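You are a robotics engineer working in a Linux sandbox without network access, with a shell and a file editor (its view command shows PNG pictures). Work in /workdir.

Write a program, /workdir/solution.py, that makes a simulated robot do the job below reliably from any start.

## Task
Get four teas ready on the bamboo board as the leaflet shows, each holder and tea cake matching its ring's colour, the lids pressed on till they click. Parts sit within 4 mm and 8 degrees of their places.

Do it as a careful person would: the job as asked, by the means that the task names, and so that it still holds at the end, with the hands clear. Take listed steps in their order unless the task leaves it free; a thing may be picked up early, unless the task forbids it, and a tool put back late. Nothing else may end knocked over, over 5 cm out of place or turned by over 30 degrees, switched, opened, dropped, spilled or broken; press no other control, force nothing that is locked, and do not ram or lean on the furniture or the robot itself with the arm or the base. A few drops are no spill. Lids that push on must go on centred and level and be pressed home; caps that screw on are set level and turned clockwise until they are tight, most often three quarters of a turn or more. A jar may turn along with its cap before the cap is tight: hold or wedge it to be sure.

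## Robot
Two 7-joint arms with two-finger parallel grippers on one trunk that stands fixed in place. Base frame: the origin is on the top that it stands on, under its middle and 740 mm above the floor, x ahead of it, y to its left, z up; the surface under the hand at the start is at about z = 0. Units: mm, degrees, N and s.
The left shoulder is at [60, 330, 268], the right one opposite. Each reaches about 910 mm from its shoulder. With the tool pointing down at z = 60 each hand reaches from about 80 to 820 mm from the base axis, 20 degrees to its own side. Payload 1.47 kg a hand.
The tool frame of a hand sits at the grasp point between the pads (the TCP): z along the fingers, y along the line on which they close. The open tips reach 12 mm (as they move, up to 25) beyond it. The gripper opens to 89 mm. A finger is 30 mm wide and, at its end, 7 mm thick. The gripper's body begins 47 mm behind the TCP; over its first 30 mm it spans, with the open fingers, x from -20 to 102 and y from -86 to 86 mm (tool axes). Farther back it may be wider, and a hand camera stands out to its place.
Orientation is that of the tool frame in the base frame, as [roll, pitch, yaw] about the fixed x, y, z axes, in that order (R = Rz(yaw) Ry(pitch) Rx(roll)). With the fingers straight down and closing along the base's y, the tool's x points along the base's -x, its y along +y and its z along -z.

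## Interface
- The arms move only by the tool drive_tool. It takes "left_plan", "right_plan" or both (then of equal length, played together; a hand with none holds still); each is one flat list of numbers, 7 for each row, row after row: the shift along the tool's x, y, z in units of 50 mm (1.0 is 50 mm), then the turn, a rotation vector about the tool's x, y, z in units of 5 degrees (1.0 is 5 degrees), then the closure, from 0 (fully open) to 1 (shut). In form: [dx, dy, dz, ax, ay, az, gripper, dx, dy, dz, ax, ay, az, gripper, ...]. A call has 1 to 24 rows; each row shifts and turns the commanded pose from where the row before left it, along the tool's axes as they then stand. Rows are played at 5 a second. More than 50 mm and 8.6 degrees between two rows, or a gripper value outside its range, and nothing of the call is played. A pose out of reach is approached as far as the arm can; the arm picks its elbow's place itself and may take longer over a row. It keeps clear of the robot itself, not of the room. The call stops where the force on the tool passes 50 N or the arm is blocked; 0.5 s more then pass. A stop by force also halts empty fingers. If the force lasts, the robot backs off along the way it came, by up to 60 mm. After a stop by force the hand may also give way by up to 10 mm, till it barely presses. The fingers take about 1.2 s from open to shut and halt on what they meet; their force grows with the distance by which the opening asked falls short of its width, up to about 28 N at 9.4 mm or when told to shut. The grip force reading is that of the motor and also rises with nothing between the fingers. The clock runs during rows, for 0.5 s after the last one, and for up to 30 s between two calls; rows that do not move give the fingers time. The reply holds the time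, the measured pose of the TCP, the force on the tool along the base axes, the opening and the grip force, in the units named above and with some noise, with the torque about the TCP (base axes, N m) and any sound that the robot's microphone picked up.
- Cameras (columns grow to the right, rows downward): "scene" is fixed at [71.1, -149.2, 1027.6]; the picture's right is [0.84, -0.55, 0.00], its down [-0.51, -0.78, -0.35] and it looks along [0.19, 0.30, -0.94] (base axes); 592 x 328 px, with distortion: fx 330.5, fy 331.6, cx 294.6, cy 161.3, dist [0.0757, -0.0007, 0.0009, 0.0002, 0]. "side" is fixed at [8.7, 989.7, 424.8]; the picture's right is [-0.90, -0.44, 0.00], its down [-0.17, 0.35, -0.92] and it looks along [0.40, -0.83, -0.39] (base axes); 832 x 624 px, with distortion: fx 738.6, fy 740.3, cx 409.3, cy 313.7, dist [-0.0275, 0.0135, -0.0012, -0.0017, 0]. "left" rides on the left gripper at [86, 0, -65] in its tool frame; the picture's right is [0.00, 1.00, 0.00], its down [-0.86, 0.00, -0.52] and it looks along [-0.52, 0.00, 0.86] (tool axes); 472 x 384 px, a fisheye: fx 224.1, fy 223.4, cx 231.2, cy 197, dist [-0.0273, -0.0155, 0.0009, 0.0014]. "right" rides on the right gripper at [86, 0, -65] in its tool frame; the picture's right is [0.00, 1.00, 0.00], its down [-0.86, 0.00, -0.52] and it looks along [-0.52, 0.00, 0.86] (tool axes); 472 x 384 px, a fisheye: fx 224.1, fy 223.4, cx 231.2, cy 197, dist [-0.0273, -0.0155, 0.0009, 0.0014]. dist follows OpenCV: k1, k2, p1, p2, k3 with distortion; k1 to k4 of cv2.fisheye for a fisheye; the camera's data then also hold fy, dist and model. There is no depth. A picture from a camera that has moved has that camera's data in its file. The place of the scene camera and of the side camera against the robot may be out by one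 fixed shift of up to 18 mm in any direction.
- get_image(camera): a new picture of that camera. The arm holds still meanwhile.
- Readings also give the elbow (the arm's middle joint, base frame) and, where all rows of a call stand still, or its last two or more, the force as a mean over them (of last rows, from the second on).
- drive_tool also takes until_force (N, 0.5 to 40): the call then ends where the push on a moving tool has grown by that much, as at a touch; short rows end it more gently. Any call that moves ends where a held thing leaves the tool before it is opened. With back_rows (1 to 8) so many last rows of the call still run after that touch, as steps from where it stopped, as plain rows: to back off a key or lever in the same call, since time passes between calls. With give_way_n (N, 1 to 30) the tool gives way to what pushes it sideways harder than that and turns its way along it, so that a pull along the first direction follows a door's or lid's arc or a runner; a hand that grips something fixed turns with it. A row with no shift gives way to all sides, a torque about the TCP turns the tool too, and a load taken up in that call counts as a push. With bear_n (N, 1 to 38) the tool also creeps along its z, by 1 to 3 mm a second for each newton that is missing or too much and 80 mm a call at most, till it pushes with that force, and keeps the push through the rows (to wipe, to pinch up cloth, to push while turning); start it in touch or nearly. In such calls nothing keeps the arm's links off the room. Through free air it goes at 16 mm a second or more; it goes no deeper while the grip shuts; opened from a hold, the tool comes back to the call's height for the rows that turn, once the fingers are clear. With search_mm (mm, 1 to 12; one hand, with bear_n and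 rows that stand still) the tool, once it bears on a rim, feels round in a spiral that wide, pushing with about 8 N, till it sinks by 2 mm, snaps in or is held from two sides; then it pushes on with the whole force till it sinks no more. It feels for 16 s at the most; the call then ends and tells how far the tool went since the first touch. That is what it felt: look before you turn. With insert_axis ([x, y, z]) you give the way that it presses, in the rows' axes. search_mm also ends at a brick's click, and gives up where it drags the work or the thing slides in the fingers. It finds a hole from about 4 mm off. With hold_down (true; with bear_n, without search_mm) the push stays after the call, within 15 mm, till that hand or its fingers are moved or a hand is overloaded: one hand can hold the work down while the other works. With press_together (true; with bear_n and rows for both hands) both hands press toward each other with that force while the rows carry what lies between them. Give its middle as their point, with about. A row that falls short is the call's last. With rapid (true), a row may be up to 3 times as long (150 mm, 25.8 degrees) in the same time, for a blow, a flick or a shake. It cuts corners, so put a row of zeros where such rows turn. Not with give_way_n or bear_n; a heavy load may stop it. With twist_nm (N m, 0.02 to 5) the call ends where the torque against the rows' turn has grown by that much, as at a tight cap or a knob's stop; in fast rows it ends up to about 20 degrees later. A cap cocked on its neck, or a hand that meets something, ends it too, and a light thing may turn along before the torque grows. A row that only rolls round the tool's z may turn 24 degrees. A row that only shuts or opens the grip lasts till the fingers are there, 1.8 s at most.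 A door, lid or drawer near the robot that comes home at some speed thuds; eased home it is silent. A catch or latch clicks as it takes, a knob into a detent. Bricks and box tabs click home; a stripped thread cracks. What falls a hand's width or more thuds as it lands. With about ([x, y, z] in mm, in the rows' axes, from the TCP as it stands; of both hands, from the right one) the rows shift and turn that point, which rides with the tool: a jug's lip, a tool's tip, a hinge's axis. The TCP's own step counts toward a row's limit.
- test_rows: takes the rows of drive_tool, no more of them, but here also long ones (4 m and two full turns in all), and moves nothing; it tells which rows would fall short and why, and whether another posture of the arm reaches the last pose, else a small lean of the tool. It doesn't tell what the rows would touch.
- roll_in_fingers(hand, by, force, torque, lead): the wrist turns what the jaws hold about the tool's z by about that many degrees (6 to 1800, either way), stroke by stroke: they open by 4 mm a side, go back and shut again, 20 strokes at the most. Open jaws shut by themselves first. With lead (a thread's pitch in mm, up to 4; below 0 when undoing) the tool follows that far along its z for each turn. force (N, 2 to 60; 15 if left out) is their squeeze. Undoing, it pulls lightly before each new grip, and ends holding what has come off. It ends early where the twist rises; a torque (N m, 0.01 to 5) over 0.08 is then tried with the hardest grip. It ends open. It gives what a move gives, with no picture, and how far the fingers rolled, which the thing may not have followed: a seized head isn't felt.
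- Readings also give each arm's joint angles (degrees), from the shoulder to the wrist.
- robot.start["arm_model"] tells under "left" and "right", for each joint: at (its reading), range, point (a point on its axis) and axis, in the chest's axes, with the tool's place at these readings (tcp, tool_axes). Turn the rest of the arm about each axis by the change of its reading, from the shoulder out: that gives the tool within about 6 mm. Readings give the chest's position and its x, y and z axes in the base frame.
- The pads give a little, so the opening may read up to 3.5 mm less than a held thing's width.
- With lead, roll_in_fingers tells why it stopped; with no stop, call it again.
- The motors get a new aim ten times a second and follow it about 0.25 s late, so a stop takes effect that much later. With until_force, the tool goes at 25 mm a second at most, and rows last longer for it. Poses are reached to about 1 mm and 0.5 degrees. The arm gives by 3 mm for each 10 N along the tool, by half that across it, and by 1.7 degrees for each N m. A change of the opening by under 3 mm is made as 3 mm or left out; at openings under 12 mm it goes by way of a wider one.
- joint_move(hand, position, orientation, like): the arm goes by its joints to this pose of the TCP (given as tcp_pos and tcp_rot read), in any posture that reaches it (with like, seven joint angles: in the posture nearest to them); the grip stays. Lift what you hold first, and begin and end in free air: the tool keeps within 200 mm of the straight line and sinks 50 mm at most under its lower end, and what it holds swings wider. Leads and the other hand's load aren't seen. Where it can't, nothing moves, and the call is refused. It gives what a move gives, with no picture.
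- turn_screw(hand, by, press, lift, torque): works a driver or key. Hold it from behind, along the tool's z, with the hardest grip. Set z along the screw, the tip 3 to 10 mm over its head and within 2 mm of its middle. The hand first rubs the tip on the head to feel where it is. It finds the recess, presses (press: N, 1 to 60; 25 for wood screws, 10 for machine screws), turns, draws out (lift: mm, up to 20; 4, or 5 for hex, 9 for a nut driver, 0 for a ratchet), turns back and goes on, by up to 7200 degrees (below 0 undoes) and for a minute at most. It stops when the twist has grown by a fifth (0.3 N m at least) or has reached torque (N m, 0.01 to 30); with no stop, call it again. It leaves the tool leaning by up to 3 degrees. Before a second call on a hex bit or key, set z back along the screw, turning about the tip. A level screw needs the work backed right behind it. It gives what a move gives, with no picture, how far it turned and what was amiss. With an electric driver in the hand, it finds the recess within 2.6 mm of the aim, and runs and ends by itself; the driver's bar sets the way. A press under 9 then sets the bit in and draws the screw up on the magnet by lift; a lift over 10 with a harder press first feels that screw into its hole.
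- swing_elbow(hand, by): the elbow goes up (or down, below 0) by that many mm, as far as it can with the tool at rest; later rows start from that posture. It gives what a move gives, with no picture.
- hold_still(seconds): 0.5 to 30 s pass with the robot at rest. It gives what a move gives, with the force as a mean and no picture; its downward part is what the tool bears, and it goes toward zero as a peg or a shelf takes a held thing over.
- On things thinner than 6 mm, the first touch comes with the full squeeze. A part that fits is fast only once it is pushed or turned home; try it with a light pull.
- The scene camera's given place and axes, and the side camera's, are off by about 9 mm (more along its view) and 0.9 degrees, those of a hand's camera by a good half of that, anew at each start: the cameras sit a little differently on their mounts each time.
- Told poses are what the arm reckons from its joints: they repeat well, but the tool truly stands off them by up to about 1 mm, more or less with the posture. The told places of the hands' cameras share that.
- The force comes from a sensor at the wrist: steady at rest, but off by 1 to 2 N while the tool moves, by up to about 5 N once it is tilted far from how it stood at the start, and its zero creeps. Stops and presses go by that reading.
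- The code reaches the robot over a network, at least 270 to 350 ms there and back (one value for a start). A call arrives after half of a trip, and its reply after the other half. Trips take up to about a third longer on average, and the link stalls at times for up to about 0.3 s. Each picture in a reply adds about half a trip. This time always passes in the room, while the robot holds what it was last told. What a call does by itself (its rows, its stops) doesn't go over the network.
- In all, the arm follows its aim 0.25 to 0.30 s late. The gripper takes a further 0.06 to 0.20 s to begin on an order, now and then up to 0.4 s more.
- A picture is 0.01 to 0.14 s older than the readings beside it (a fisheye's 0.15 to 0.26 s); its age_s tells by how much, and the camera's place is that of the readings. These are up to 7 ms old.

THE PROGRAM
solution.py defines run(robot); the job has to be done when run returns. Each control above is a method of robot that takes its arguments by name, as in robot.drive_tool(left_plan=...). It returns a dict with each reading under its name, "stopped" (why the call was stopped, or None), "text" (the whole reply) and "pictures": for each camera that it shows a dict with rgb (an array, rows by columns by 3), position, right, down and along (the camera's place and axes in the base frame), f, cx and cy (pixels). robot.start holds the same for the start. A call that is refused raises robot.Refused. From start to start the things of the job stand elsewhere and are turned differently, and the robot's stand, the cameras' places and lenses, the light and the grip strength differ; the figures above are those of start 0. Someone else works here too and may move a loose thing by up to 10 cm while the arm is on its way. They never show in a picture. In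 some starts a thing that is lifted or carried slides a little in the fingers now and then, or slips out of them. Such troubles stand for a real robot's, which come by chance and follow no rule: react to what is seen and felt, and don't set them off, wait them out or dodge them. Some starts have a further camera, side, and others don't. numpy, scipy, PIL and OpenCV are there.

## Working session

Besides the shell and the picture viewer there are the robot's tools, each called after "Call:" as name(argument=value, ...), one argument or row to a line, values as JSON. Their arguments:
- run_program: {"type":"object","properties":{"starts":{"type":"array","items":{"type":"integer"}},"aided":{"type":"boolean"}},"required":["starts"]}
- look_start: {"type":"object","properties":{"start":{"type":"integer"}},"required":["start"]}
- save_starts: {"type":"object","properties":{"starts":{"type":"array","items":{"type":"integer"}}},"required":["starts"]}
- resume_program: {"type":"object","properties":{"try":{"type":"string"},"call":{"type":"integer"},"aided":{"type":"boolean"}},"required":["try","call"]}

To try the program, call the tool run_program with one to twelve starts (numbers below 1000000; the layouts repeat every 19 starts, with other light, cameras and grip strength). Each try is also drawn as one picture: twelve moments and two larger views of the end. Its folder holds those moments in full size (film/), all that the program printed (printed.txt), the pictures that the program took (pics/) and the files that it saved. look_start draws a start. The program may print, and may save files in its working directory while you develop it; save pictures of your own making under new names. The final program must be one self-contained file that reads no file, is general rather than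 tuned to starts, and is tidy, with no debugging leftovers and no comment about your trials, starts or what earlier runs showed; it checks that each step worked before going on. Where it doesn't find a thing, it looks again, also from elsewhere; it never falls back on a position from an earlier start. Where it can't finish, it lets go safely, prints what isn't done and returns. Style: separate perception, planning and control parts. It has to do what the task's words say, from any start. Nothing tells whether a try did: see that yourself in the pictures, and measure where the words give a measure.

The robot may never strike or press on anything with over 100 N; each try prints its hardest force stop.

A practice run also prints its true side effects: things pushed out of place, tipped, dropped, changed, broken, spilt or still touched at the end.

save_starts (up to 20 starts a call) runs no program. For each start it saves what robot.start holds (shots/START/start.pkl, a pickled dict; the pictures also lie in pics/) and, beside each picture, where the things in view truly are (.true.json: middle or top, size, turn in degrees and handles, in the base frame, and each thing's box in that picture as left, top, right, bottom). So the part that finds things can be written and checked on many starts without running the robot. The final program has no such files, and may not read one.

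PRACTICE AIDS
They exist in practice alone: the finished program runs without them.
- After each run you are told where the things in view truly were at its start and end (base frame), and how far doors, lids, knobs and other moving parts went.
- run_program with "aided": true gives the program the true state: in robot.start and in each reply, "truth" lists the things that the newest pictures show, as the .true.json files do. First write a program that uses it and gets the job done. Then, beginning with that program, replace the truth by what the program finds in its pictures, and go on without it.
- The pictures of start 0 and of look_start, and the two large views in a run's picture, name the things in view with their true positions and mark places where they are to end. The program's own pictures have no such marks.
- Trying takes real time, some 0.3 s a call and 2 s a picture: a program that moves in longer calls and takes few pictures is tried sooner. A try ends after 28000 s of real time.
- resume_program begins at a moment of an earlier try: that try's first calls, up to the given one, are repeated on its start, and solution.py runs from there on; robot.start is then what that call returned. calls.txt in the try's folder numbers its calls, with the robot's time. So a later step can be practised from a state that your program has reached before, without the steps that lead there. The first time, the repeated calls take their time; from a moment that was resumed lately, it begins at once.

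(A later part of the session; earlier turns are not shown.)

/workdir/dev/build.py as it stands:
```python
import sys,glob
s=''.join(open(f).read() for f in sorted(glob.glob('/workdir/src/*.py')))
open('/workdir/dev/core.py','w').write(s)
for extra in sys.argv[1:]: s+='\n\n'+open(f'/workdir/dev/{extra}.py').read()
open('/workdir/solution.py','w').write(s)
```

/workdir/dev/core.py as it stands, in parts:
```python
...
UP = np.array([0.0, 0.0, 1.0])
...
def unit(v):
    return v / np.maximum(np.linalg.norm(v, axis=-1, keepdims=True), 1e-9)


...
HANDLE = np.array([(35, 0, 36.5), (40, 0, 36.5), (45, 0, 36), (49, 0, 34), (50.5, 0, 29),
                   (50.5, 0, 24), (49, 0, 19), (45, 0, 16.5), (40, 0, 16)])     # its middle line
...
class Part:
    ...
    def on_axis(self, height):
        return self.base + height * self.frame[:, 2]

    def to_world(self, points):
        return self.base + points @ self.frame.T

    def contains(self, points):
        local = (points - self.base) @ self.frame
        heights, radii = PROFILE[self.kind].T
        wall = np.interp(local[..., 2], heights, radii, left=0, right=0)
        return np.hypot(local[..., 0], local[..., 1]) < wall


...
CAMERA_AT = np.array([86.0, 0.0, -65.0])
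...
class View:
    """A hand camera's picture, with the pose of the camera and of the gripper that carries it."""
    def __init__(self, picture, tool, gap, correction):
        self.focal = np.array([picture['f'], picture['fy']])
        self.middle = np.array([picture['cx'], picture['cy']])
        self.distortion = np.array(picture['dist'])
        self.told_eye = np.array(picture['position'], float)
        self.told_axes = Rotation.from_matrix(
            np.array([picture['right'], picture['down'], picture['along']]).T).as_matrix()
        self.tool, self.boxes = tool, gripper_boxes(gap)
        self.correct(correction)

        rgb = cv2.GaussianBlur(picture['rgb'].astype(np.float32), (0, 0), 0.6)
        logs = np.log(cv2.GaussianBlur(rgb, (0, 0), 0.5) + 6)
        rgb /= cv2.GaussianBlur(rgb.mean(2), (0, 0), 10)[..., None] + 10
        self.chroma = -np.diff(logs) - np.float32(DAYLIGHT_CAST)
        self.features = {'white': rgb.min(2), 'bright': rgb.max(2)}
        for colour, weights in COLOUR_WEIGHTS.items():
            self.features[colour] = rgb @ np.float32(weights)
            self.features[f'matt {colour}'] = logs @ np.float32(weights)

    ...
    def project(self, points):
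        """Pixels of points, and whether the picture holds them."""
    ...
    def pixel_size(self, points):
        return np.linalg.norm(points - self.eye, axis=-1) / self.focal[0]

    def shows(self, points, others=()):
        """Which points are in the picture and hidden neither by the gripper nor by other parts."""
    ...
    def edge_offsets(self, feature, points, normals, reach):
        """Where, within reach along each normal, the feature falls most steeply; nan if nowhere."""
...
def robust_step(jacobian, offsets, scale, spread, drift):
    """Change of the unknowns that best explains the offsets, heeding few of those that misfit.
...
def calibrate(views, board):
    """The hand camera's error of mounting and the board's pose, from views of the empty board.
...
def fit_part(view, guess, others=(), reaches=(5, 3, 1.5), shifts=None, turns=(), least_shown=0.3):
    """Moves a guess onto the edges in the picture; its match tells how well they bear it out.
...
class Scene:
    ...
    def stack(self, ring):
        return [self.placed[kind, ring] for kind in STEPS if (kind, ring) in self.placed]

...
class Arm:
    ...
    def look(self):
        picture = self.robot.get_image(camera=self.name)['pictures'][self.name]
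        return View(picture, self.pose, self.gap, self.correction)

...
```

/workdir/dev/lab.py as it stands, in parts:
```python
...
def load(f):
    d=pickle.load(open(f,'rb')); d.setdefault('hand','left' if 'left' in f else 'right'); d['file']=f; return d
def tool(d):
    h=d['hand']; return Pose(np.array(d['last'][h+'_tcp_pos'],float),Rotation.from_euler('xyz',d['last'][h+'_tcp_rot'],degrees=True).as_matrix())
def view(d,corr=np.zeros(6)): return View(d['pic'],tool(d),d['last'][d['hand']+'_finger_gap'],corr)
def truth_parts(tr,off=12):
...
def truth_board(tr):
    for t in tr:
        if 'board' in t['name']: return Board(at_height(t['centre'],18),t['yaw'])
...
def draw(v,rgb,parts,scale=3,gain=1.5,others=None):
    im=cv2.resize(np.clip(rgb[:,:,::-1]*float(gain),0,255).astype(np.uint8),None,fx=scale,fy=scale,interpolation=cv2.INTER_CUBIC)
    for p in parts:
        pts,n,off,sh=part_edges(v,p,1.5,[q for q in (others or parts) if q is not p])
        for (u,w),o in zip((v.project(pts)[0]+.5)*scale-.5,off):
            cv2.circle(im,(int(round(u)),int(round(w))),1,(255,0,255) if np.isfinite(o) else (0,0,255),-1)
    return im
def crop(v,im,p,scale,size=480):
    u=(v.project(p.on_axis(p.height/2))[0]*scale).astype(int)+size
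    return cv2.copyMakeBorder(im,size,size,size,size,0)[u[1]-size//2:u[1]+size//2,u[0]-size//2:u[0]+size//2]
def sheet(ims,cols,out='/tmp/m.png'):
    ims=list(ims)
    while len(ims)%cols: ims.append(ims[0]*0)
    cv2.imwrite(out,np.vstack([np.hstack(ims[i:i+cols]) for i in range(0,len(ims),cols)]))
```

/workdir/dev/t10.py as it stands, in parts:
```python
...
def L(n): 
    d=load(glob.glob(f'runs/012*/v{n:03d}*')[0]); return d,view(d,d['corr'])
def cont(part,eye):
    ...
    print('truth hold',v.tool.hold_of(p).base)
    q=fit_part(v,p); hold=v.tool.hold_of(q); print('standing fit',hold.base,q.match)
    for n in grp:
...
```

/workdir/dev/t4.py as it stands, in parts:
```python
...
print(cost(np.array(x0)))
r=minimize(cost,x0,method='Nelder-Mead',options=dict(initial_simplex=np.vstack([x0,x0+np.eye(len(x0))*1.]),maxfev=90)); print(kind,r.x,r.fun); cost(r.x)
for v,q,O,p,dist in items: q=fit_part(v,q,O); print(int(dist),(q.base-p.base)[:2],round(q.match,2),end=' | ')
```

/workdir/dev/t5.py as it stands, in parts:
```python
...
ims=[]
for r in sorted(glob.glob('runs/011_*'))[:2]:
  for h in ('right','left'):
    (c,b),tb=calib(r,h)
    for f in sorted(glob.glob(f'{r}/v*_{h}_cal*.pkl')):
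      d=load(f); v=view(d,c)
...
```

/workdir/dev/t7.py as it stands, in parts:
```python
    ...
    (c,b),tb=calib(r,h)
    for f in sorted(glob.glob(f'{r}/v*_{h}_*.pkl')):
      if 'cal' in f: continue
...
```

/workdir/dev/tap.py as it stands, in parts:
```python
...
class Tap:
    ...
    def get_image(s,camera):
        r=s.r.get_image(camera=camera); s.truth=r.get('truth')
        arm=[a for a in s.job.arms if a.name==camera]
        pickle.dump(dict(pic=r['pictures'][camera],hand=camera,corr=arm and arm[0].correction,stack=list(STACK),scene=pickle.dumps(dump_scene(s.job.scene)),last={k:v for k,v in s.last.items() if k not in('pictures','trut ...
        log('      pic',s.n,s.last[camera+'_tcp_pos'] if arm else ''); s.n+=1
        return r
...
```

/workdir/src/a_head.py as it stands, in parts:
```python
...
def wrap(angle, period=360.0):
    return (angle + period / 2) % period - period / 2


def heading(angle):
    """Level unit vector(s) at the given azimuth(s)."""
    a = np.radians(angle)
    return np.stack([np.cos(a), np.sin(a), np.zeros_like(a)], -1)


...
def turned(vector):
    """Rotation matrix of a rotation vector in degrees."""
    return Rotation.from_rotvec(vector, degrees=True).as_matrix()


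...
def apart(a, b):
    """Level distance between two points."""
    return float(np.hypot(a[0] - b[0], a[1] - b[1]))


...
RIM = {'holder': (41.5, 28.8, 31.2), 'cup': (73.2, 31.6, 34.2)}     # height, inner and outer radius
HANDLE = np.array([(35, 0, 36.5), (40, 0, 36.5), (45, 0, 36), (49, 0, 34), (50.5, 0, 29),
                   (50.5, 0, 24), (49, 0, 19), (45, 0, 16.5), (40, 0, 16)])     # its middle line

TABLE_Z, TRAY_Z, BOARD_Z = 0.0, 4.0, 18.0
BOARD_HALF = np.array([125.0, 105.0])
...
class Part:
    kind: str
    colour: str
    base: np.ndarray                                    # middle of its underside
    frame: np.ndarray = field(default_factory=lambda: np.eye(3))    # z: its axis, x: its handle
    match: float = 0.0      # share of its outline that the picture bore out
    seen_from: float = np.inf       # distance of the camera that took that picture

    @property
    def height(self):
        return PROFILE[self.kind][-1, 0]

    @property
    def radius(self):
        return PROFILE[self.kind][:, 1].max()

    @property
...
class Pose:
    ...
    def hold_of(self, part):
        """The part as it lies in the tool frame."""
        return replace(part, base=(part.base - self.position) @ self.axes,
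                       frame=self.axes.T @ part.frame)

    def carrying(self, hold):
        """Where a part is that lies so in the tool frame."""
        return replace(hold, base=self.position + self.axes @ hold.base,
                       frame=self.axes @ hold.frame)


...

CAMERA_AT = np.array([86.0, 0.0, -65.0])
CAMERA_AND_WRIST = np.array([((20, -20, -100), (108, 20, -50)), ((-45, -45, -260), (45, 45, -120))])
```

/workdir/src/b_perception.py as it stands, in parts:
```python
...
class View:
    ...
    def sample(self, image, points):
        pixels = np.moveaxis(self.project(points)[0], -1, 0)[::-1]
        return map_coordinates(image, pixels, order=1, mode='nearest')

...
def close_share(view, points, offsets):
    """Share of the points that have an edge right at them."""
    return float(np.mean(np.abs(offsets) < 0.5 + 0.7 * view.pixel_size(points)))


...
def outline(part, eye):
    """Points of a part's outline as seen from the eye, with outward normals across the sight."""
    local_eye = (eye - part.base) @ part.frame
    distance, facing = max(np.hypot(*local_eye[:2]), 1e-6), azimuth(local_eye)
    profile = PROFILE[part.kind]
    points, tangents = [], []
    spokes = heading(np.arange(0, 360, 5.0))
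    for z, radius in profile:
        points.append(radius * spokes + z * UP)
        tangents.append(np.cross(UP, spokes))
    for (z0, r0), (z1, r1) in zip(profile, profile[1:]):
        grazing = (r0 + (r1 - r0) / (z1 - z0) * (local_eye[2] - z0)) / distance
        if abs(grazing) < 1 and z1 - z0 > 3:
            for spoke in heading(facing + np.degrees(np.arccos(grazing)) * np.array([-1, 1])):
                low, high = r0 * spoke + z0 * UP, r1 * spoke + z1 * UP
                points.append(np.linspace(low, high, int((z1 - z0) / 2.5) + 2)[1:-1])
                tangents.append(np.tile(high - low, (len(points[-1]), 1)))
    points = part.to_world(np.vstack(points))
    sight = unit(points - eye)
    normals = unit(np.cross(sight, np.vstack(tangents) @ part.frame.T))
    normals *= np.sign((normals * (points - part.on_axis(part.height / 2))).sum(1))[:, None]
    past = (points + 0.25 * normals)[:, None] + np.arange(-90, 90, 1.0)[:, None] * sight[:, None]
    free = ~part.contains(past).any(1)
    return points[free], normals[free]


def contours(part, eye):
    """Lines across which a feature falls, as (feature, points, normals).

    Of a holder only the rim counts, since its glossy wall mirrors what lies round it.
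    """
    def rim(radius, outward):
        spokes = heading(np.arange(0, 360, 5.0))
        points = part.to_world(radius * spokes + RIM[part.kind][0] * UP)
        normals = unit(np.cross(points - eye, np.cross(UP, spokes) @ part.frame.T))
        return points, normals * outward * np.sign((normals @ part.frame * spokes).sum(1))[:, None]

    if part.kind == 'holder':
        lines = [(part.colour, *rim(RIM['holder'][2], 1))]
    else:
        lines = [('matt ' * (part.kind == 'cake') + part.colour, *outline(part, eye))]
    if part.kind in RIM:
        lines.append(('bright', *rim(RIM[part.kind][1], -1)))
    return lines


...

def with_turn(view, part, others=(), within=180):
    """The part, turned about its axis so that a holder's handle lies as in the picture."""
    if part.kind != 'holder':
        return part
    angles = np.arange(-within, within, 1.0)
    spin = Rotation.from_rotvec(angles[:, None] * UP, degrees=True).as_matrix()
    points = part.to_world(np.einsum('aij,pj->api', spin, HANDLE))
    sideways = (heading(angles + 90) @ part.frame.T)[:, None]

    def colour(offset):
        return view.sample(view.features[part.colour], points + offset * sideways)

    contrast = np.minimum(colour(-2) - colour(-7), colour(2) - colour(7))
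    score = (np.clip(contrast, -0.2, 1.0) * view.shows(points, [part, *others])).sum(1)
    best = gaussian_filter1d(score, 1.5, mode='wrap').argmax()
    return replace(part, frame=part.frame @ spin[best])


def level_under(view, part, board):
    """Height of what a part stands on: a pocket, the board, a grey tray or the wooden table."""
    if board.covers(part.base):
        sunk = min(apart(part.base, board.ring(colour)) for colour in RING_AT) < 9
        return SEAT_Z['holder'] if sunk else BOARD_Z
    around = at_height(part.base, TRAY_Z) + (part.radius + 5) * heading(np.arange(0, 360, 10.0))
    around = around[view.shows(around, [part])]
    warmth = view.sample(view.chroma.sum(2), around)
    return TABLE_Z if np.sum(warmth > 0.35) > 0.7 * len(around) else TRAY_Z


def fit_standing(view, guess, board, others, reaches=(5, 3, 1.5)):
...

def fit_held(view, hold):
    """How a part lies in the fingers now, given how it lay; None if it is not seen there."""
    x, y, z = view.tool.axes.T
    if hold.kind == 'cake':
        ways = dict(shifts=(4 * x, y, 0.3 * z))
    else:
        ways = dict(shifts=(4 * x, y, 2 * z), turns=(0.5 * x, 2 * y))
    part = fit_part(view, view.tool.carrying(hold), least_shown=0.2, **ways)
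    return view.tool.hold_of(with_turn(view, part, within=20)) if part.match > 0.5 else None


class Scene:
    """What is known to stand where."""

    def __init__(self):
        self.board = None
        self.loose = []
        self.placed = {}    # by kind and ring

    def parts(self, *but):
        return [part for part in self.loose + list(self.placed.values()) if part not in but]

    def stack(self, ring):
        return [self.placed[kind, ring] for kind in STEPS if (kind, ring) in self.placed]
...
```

```bash
cd /workdir && python3 - <<'E'
import re
s=open('src/b_perception.py').read()
s=s.replace("""        self.told_eye = np.array(picture['position'], float)
""","""        self.told_eye = tool.position + tool.axes @ CAMERA_AT
""")
open('src/b_perception.py','w').write(s)
s=open('src/e_control.py').read()
s=s.replace("""        picture = self.robot.get_image(camera=self.name)['pictures'][self.name]
        return View(picture, self.pose, self.gap, self.correction)""","""        self.reply = self.robot.get_image(camera=self.name)
        return View(self.reply['pictures'][self.name], self.pose, self.gap, self.correction)""")
open('src/e_control.py','w').write(s)
s=open('dev/tap.py').read()
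s=s.replace("r=s.r.get_image(camera=camera); s.truth=r.get('truth')","s.last=r=s.r.get_image(camera=camera); s.truth=r.get('truth')")
open('dev/tap.py','w').write(s)
E
python3 dev/build.py; cat > dev/t12.py <<'E'
from lab import *
from scipy.optimize import least_squares, minimize
import core
data=[]
for r in sorted(glob.glob('runs/011_*'))+['runs/012_start2']:
  for h in ('right','left'):
    D=[load(f) for f in sorted(glob.glob(f'{r}/v*_{h}_cal*.pkl')+glob.glob(f'{r}/v*_{h}_first.pkl'))]
    c,b=calibrate([view(d) for d in D],truth_board(D[0]['truth'])); tb=truth_board(D[0]['truth'])
    print(r,h,c,b.centre-tb.centre,round(b.turn-tb.turn,2))
    for f in sorted(glob.glob(f'{r}/v*_{h}_*.pkl')): data.append((f,c))
pickle.dump(data,open('/tmp/data.pkl','wb'))
ims=[]
for f,c in data:
    d=load(f); v=view(d,c); P=truth_parts(d['truth'])
    for p in P:
        dist=np.linalg.norm(p.on_axis(p.height)-v.eye)
        if p.kind=='holder' and p.base[2]<9 and dist<230 and v.shows(p.to_world(HANDLE),[p]).mean()>.5:
            q=fit_part(v,p,[o for o in P if o is not p])
            if q.match<.5: continue
            im=draw(v,d['pic']['rgb'],[],5)
            for u in (v.project(q.to_world(HANDLE))[0]+.5)*5-.5: cv2.circle(im,tuple(int(x) for x in u),2,(255,0,255),-1)
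            k=replace(q,base=q.to_world(np.array([40,0,5.]))); ims.append(crop(v,im,k,5,400)); print(f,int(dist),(q.base-p.base)[:2])
sheet(ims[:15],5)
E
python3 dev/t12.py
```

```text
runs/011_start0 right [ 0.8  -2.14 -4.99 -0.5   0.18 -0.77] [-1.23  0.37  0.  ] -0.13
runs/011_start0 left [ 4.07 -2.17 -0.81  0.31 -0.11  0.06] [-0.4  0.5  0. ] -0.17
runs/011_start12 right [ 3.62  0.38 12.91 -0.4   1.05  0.44] [-0.45  0.43  0.  ] 0.09
runs/011_start12 left [ 4.99 -3.51 -8.66 -0.27 -0.39  0.26] [-0.22  0.39  0.  ] -0.29
runs/011_start5 right [ 1.23  0.97  5.54  0.01 -0.26 -0.23] [ 0.33 -0.87  0.  ] 0.12
runs/011_start5 left [-4.36 -1.45  7.64 -0.08  0.29  0.33] [ 0.54 -0.27  0.  ] 0.16
runs/011_start9 right [ 2.13 -0.63  4.32  0.43 -0.44  0.03] [-1.    0.01  0.  ] -0.26
runs/011_start9 left [ 0.57 -3.42 12.33 -0.27 -0.33  0.37] [-0.39 -0.05  0.  ] -0.54
runs/012_start2 right [ 0.66 -0.09 -2.65 -0.1   0.38 -0.66] [ 0.33 -0.98  0.  ] 0.02
runs/012_start2 left [ 3.12 -4.33 -3.29  0.03  0.3   0.2 ] [ 0.44 -0.11  0.  ] -0.23
runs/011_start0/v001_right_cal0.pkl 214 [-0.15 -0.33]
runs/011_start0/v011_left_cal3.pkl 217 [-0.16  0.4 ]
runs/011_start12/v001_right_cal0.pkl 203 [-0.88 -0.15]
runs/011_start12/v011_left_cal3.pkl 215 [-1.57  0.51]
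runs/011_start5/v011_left_cal3.pkl 210 [0.06 0.18]
runs/011_start9/v003_right_cal2.pkl 215 [-0.69 -0.75]
runs/012_start2/v001_right_calibrate_camera.pkl 218 [ 0.05 -1.77]
runs/012_start2/v010_left_calibrate_camera.pkl 219 [-0.55  0.03]
runs/012_start2/v013_left_approach.pkl 195 [-0.21  0.46]
runs/012_start2/v014_left_take.pkl 112 [0.04 0.49]
runs/012_start2/v016_left_carry.pkl 210 [-0.35 -0.62]
runs/012_start2/v018_left_check_placed.pkl 189 [ 0.73 -0.16]
runs/012_start2/v018_left_check_placed.pkl 209 [-0.29 -0.67]
runs/012_start2/v019_left_approach.pkl 184 [-0.46 -0.22]
runs/012_start2/v020_left_take.pkl 115 [-0.5  -0.87]
```

View /tmp/m.png

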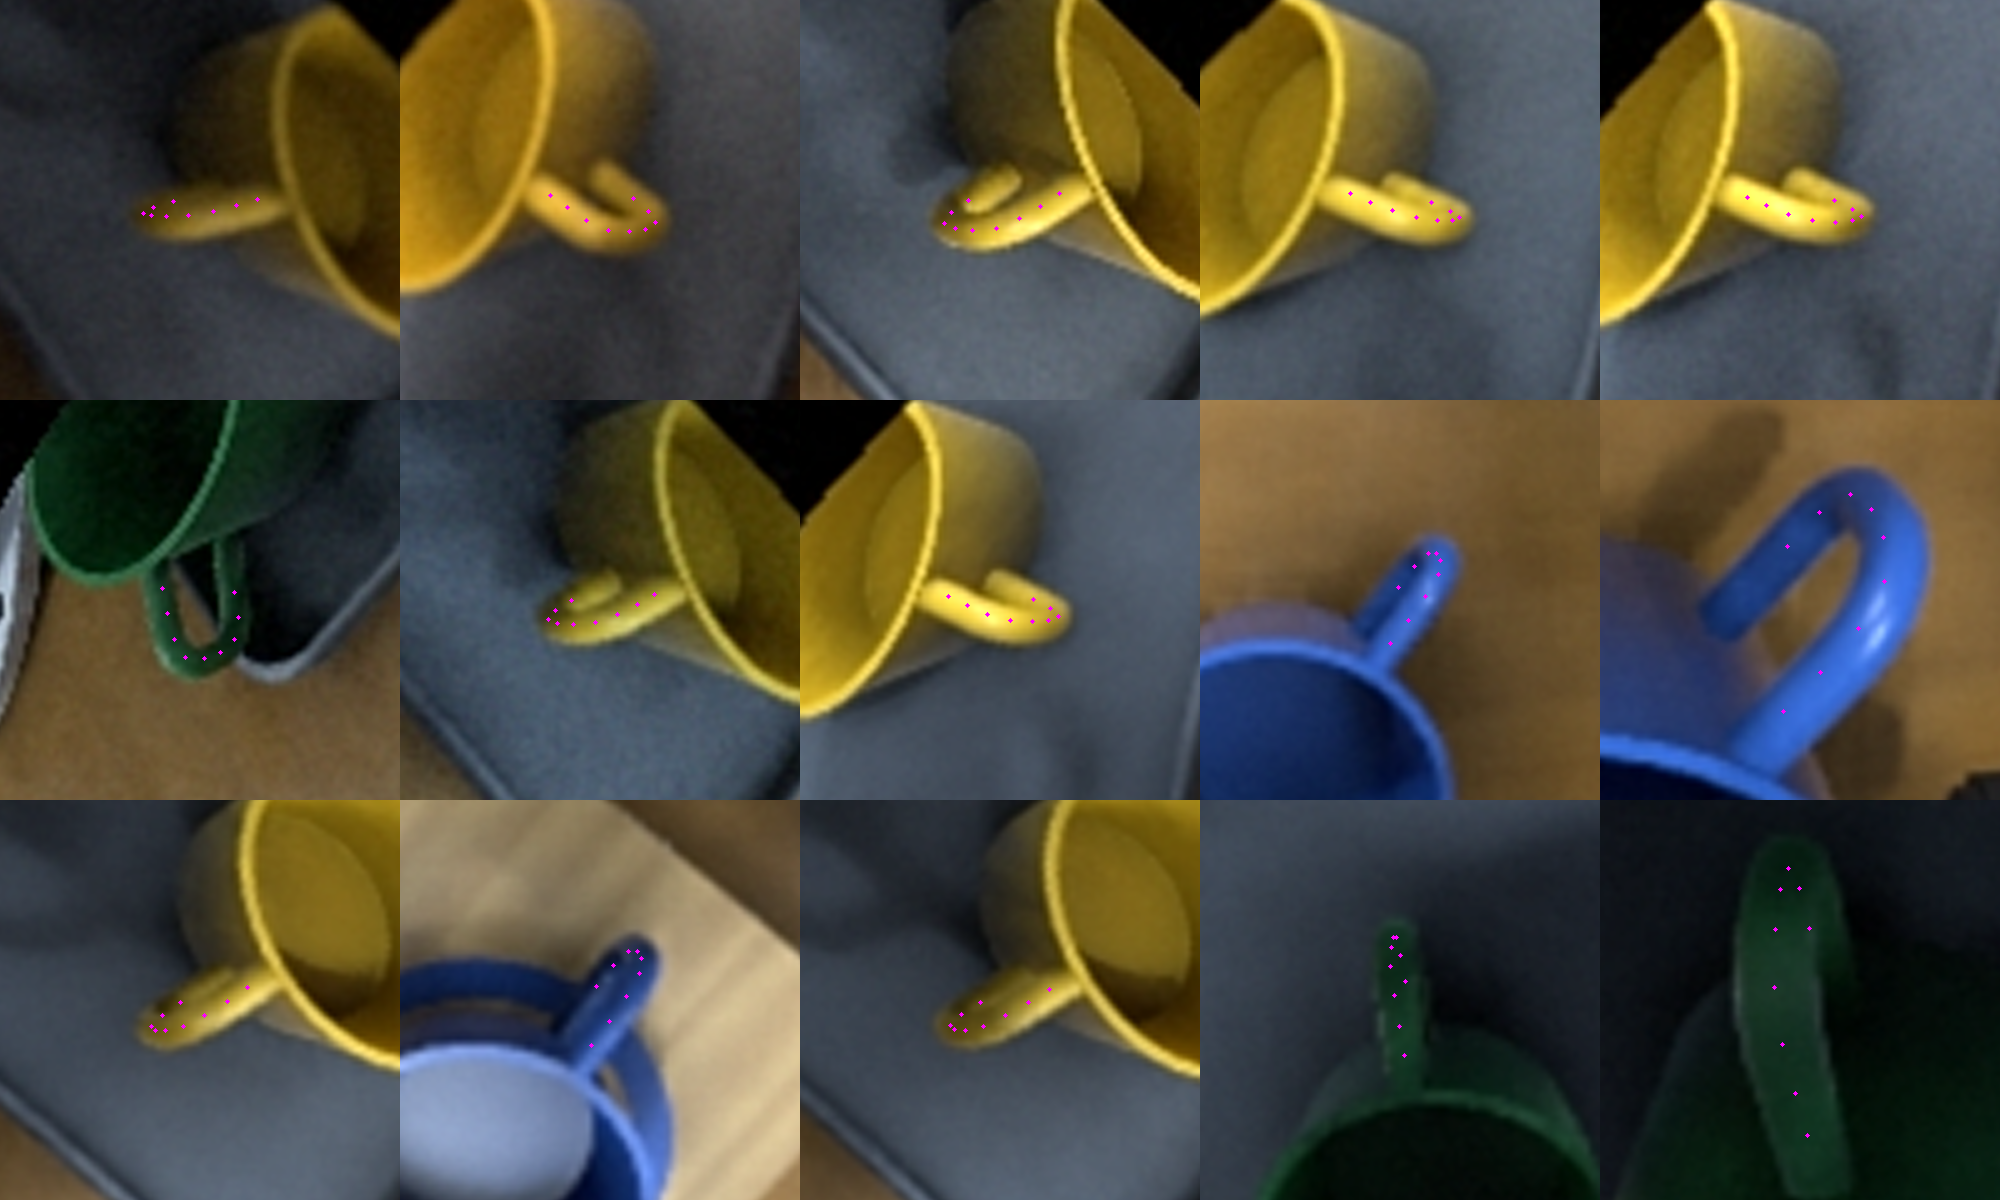

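```bash
cd /workdir && cat > dev/t13.py <<'E'
from lab import *
from scipy.optimize import minimize
import core
data=pickle.load(open('/tmp/data.pkl','rb')); items=[]
for f,c in data:
    d=load(f); v=view(d,c); P=truth_parts(d['truth'])
    for p in P:
        dist=np.linalg.norm(p.on_axis(p.height)-v.eye)
        if p.kind=='holder' and p.base[2]<9 and dist<250 and v.shows(p.to_world(HANDLE),[p]).mean()>.5:
            q=fit_part(v,p,[o for o in P if o is not p])
            if q.match>.5: items.append((v,q,dist))
print(len(items))
def mk(x):
    zt,zb,xc,xo,r,dz=x; a=np.radians(np.arange(90,-91,-15.))
    arc=np.stack([xc+(xo-xc)*np.cos(a),0*a,(zt+zb)/2+(zt-zb)/2*np.sin(a)],1)
    return np.vstack([[(34,0,zt+dz),((34+xc)/2,0,zt+dz/2)],arc,[((34+xc)/2,0,zb),(34,0,zb)]]),r
def edges(v,q,H,r):
    line=q.to_world(H); n=unit(np.cross(line-v.eye,np.gradient(line,axis=0)))
    pts=np.vstack([line+r*n,line-r*n]); n=np.vstack([n,-n]); s=unit(pts-v.eye)
    past=(pts+1.0*n)[:,None]+np.arange(-90,90,1.)[:,None]*s[:,None]
    free=~q.contains(past).any(1)
    dd=np.linalg.norm(np.cross(line[None]-v.eye,unit(pts+.7*n-v.eye)[:,None]),axis=-1).min(1)
    free&=(dd>r)&v.shows(pts)
    return pts[free],n[free]
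def cost(x,show=False):
    H,r=mk(x); s=0
    for v,q,dist in items:
        pts,n=edges(v,q,H,r); off=v.edge_offsets(q.colour,pts,n,2)
        J=(np.radians(np.cross(UP,pts-q.base))*n).sum(1)[:,None]
        st=robust_step(J,off,.5,np.array([.7 if not show else 5]),0); res=(off-J@st)/v.pixel_size(pts)
        s+=np.mean(np.where(np.isfinite(res),1-np.exp(-.5*(res/.7)**2),1))*(2 if dist<150 else 1)
        if show: print(int(dist),q.colour,len(pts),st,end=' | ')
    return s/len(items)
x0=np.array([37.5,16,42,51.5,3.5,0]); print(cost(x0))
r=minimize(cost,x0,method='Nelder-Mead',options=dict(initial_simplex=np.vstack([x0,x0+np.diag([1,1,2,1,.5,1])]),maxfev=300)); print(r.x,r.fun); cost(r.x,True)
H,rr=mk(r.x); ims=[]
for v,q,dist in sorted(items,key=lambda i:i[2])[:10]:
    d=[load(f) for f,c in data if np.allclose(tool(load(f)).position,v.tool.position) and np.allclose(c,np.r_[(v.eye-v.told_eye)@v.told_axes,c[3:]])][0]
    im=draw(v,d['pic']['rgb'],[],5)
    for u in (v.project(edges(v,q,H,rr)[0])[0]+.5)*5-.5: cv2.circle(im,tuple(int(x) for x in u),2,(255,0,255),-1)
    k=replace(q,base=q.to_world(np.array([40,0,5.]))); ims.append(crop(v,im,k,5,400))
sheet(ims,5)
E
time python3 dev/t13.py
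```

```text
18
0.6334608078214876
[38.14 17.44 43.86 50.79  2.85  0.58] 0.18747532353497137
214 yellow 12 [0.84] | 217 yellow 18 [-0.2] | 203 yellow 14 [-0.14] | 239 yellow 9 [-0.1] | 215 yellow 13 [-0.64] | 249 yellow 13 [0.19] | 210 yellow 12 [0.05] | 215 green 34 [0.23] | 218 yellow 13 [0.32] | 243 blue 18 [0.01] | 219 yellow 12 [-0.41] | 195 blue 18 [0.5] | 112 blue 32 [0.34] | 210 yellow 16 [0.06] | 189 blue 18 [0.06] | 209 yellow 16 [0.02] | 184 green 15 [-0.44] | 115 green 10 [-0.18] | 
real	0m14.052s
user	0m13.269s
sys	0m0.897s
```

View /tmp/m.png

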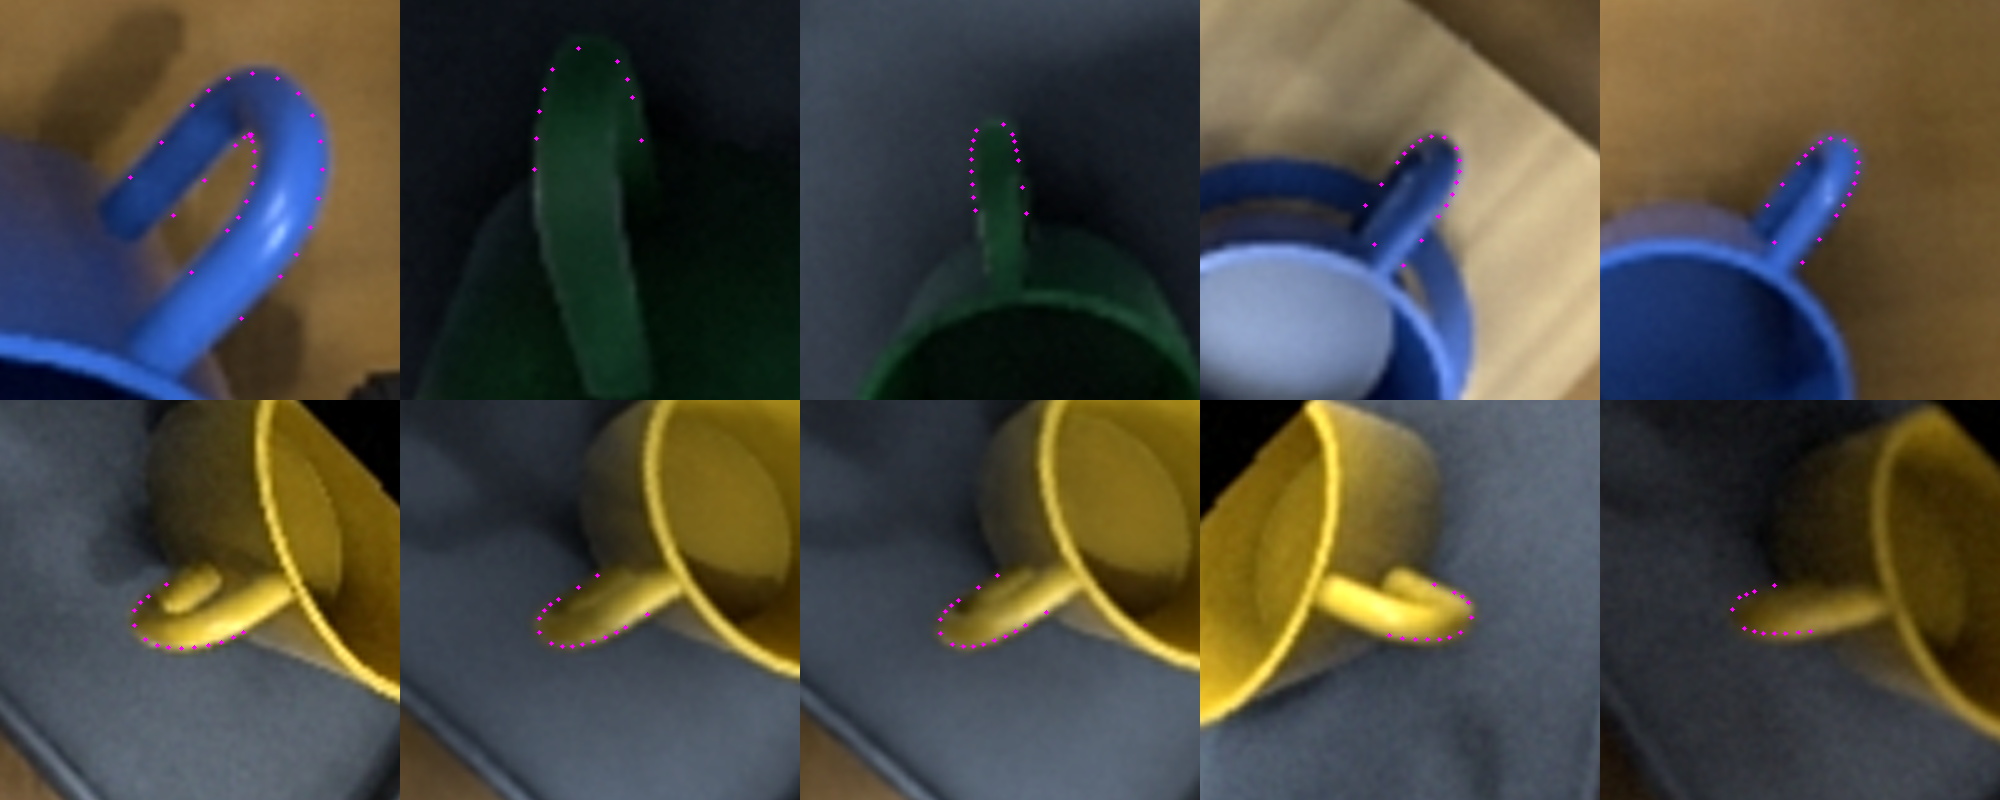

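```bash
cd /workdir && python3 - <<'E'
s=open('src/a_head.py').read()
a=s.index("HANDLE = np.array"); b=s.index("TABLE_Z, TRAY_Z")
s=s[:a]+'''# Middle line of a holder's handle: out at the top, round a bend and back.
HANDLE = np.array([(34, 0, 38.7), (39, 0, 38.4),
                   *[(43.9 + 7 * np.sin(a), 0, 27.8 + 10.4 * np.cos(a))
                     for a in np.linspace(0, np.pi, 13)], (39, 0, 17.4), (34, 0, 17.4)])
HANDLE_RADIUS = 2.9

'''+s[b:]
s=s.replace("""CAMERA_AT = np.array([86.0, 0.0, -65.0])""","""CAMERA_AT = np.array([86.5, 0.0, -64.5])""")
open('src/a_head.py','w').write(s)

s=open('src/b_perception.py').read()
s=s.replace('''    past = (points + 0.25 * normals)[:, None] + np.arange(-90, 90, 1.0)[:, None] * sight[:, None]
    free = ~part.contains(past).any(1)
    return points[free], normals[free]
''','''    free = beside_body(part, eye, points + 0.25 * normals)
    return points[free], normals[free]


def beside_body(part, eye, points):
    """Which points are seen neither in front of the part's body nor behind it."""
    along_sight = np.arange(-90, 90, 1.0)[:, None] * unit(points - eye)[:, None]
    return ~part.contains(points[:, None] + along_sight).any(1)


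def handle_outline(part, eye):
    line = part.to_world(HANDLE)
    across = unit(np.cross(line - eye, np.gradient(line, axis=0)))
    normals = np.vstack([across, -across])
    points = np.vstack([line, line]) + HANDLE_RADIUS * normals
    passing = np.cross(line - eye, unit(points + 0.7 * normals - eye)[:, None])
    free = np.linalg.norm(passing, axis=-1).min(1) > HANDLE_RADIUS
    free &= beside_body(part, eye, points + normals)
    return points[free], normals[free]
''')
s=s.replace('''    points = part.to_world(np.vstack(points))
    sight = unit(points - eye)
    normals = unit(np.cross(sight, np.vstack(tangents) @ part.frame.T))
''','''    points = part.to_world(np.vstack(points))
    normals = unit(np.cross(points - eye, np.vstack(tangents) @ part.frame.T))
''')
s=s.replace('''    Of a holder only the rim counts, since its glossy wall mirrors what lies round it.''','''    Of a holder that is not close by only the rim counts: its glossy wall mirrors the table.''')
s=s.replace('''    if part.kind == 'holder':
        lines = [(part.colour''','''    if part.kind == 'holder' and np.linalg.norm(part.base - eye) > 165:
        lines = [(part.colour''')
a=s.index("def with_turn"); b=s.index("def level_under")
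s=s[:a]+'''def with_turn(view, part, others=(), within=180):
    """The part, turned about its axis so that a holder's handle lies as in the picture."""
    if part.kind != 'holder':
        return part
    angles = np.arange(-within, within, 2.0)
    spin = Rotation.from_rotvec(angles[:, None] * UP, degrees=True).as_matrix()
    points = part.to_world(np.einsum('aij,pj->api', spin, HANDLE[::2]))
    sideways = (heading(angles + 90) @ part.frame.T)[:, None]

    def colour(offset):
        return view.sample(view.features[part.colour], points + offset * sideways)

    contrast = np.minimum(colour(-1) - colour(-7), colour(1) - colour(7))
    score = (np.clip(contrast, -0.2, 1.0) * view.shows(points, [part, *others])).sum(1)
    seen = replace(part, frame=part.frame @ spin[gaussian_filter1d(score, 1, mode='wrap').argmax()])
    for reach in (4, 2.5, 1.5):
        points, normals = handle_outline(seen, view.eye)
        shown = view.shows(points, others)
        if shown.sum() < 6:
            return replace(part, handle_seen=False)
        points, normals = points[shown], normals[shown]
        offsets = view.edge_offsets(part.colour, points, normals, reach)
        swing = np.radians(np.cross(points - seen.base, normals)) @ seen.frame[:, 2:]
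        seen.frame = seen.frame @ turned(robust_step(swing, offsets, reach / 4, [5], 0) * UP)
    seen.handle_seen = close_share(view, points, offsets) >= 0.5
    return seen if seen.handle_seen else replace(part, handle_seen=False)


'''+s[b:]
a=s.index("def fit_held"); b=s.index("class Scene")
s=s[:a]+'''def fit_held(view, hold):
    """How a part lies in the fingers now, given how it lay; None if it is not seen there."""
    x, y, z = view.tool.axes.T
    if hold.kind == 'cake':
        ways = dict(shifts=(3 * x, y, z))
    else:
        ways = dict(shifts=(2 * x, 0.5 * y, 2 * z), turns=(0.3 * x, 2 * y))
    before, best = view.tool.carrying(hold), None
    for slide in (0, 5, 10, 15):
        guess = replace(before, base=before.base + slide * z)
        part = fit_part(view, guess, least_shown=0.2, **ways)
        if best is None or part.match > best.match + 0.05:
            best = part
        if best.match > 0.7:
            break
    if best.match < 0.5:
        return None
    if np.linalg.norm(best.base - before.base) < 2 and best.frame[:, 2] @ before.frame[:, 2] > 0.999:
        best = replace(before, match=best.match)
    return view.tool.hold_of(with_turn(view, best, within=20))


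'''+s[b:]
open('src/b_perception.py','w').write(s)
s=open('src/a_head.py').read()
s=s.replace("""    seen_from: float = np.inf       # distance of the camera that took that picture
""","""    seen_from: float = np.inf       # distance of the camera that took that picture
    handle_seen: bool = False       # whether that picture told the turn of a holder
""")
open('src/a_head.py','w').write(s)
E
python3 dev/build.py; cat > dev/t14.py <<'E'
from lab import *
data=pickle.load(open('/tmp/data.pkl','rb')); 
for f,c in data:
    d=load(f); v=view(d,c); P=truth_parts(d['truth'])
    for p in P:
        dist=np.linalg.norm(p.on_axis(p.height)-v.eye)
        if p.kind=='holder' and p.base[2]<9 and dist<400:
            O=[o for o in P if o is not p]
            q=fit_part(v,p,O)
            if q.match>.55:
                r=with_turn(v,replace(q,frame=np.eye(3)),O); print(f'{int(dist)} {p.colour[0]} {wrap(r.turn-p.turn):.1f}' if r.handle_seen else f'{int(dist)} {p.colour[0]} --',end=' | ')
print()
C=dict(data)
def L(n): 
    f=glob.glob(f'runs/012*/v{n:03d}*')[0]; d=load(f); return d,view(d,C[f])
for grp in ([14,15,16,17],[20,21,22,23,24]):
    d,v=L(grp[0]); p=[q for q in truth_parts(d['truth']) if apart(q.base,v.tool.position)<30][0]
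    q=with_turn(v,fit_part(v,p)); hold=v.tool.hold_of(q); print('standing fit',hold.base,q.match,q.turn,p.turn)
    for n in grp:
        d,v=L(n); t0=time.time(); h=fit_held(v,hold); t=[t for t in d['truth'] if t['name'].startswith(p.colour+' cup h')][0]
        print(n,h.base,round(h.match,2),h.handle_seen,round(v.tool.carrying(h).turn,1),t['yaw'],round(time.time()-t0,2))
E
python3 dev/t14.py
```

```text
291 y 0.8 | 214 y 0.9 | 276 g 2.1 | 252 y 0.4 | 301 r 0.0 | 284 y 2.3 | 288 r -0.4 | 388 r -- | 375 g 1.6 | 291 y 0.2 | 325 g -0.5 | 326 g 0.2 | 216 y -0.3 | 342 b 0.2 | 367 g 1.7 | 353 g 0.3 | 322 b 0.3 | 318 g 0.9 | 340 g 1.4 | 203 y -0.2 | 349 g 0.1 | 371 y 0.1 | 273 g 0.4 | 348 y -- | 239 y -0.1 | 340 y 1.0 | 286 r -0.3 | 262 y 0.1 | 309 r -0.1 | 318 r -0.2 | 359 g 0.2 | 297 y -0.2 | 215 y -0.7 | 325 b 0.3 | 367 b 1.0 | 364 g -1.5 | 319 b -0.2 | 390 g 1.2 | 377 g -0.5 | 381 y -- | 299 g -- | 359 y -- | 249 y 0.3 | 344 y 0.4 | 294 r -0.2 | 271 y -0.2 | 321 r -1.4 | 320 r -0.2 | 341 y -- | 293 y 0.3 | 210 y -0.0 | 289 b -0.1 | 368 b 1.8 | 374 g -- | 283 b -0.3 | 312 y 0.7 | 362 g 0.6 | 298 g 0.5 | 386 y -- | 214 g 0.1 | 365 y -- | 251 y 0.8 | 344 y -0.6 | 293 r -0.4 | 274 y 0.6 | 323 r 0.5 | 320 r 0.3 | 339 y -- | 380 g -0.5 | 287 y 0.7 | 344 g 1.0 | 316 b 0.3 | 362 g -1.2 | 348 b -0.0 | 298 g -0.1 | 313 b -0.8 | 374 g -0.1 | 394 b 1.2 | 314 y -0.2 | 317 b 0.6 | 218 y 0.2 | 322 b 0.8 | 243 b 0.1 | 370 y -- | 256 y 0.6 | 348 y -0.4 | 298 r -0.6 | 264 y 0.5 | 323 r 0.1 | 311 b 1.3 | 356 y -- | 365 b 1.0 | 296 y -0.0 | 343 b -140.8 | 218 y -0.4 | 315 g 0.2 | 326 b -- | 296 g 1.7 | 195 b 0.4 | 326 g -- | 112 b 0.3 | 286 g -- | 327 g -- | 210 y -0.2 | 188 b 0.2 | 209 y -0.1 | 184 g -0.6 | 115 g -0.6 | 174 b -- | 114 b -- | 115 b -- | 
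standing fit [ 2.36 -0.8  44.1 ] 0.7647058823529411 136.33859782170757 136.0
14 [ 2.36 -0.8  44.1 ] 0.77 True 136.3 136.0 0.04
15 [ 2.36 -0.8  44.1 ] 0.67 True 136.2 136.0 0.15
16 [-0.2  -0.28 46.41] 0.7 True -87.6 -88.0 0.15
17 [ 2.36 -0.8  44.1 ] 0.7 True -87.1 -87.0 0.04
standing fit [ 7.5  -0.95 45.99] 0.77 96.39847816201872 97.0
20 [ 7.5  -0.95 45.99] 0.78 True 96.4 97.0 0.04
21 [ 7.5  -0.95 45.99] 0.64 True 95.7 97.0 0.15
22 [ 5.83 -0.39 48.22] 0.84 True -91.2 -91.0 0.04
23 [ 7.5  -0.95 45.99] 0.72 True -91.3 -90.0 0.04
24 [ 7.5  -0.95 45.99] 0.7 True -91.7 -90.0 0.15
```

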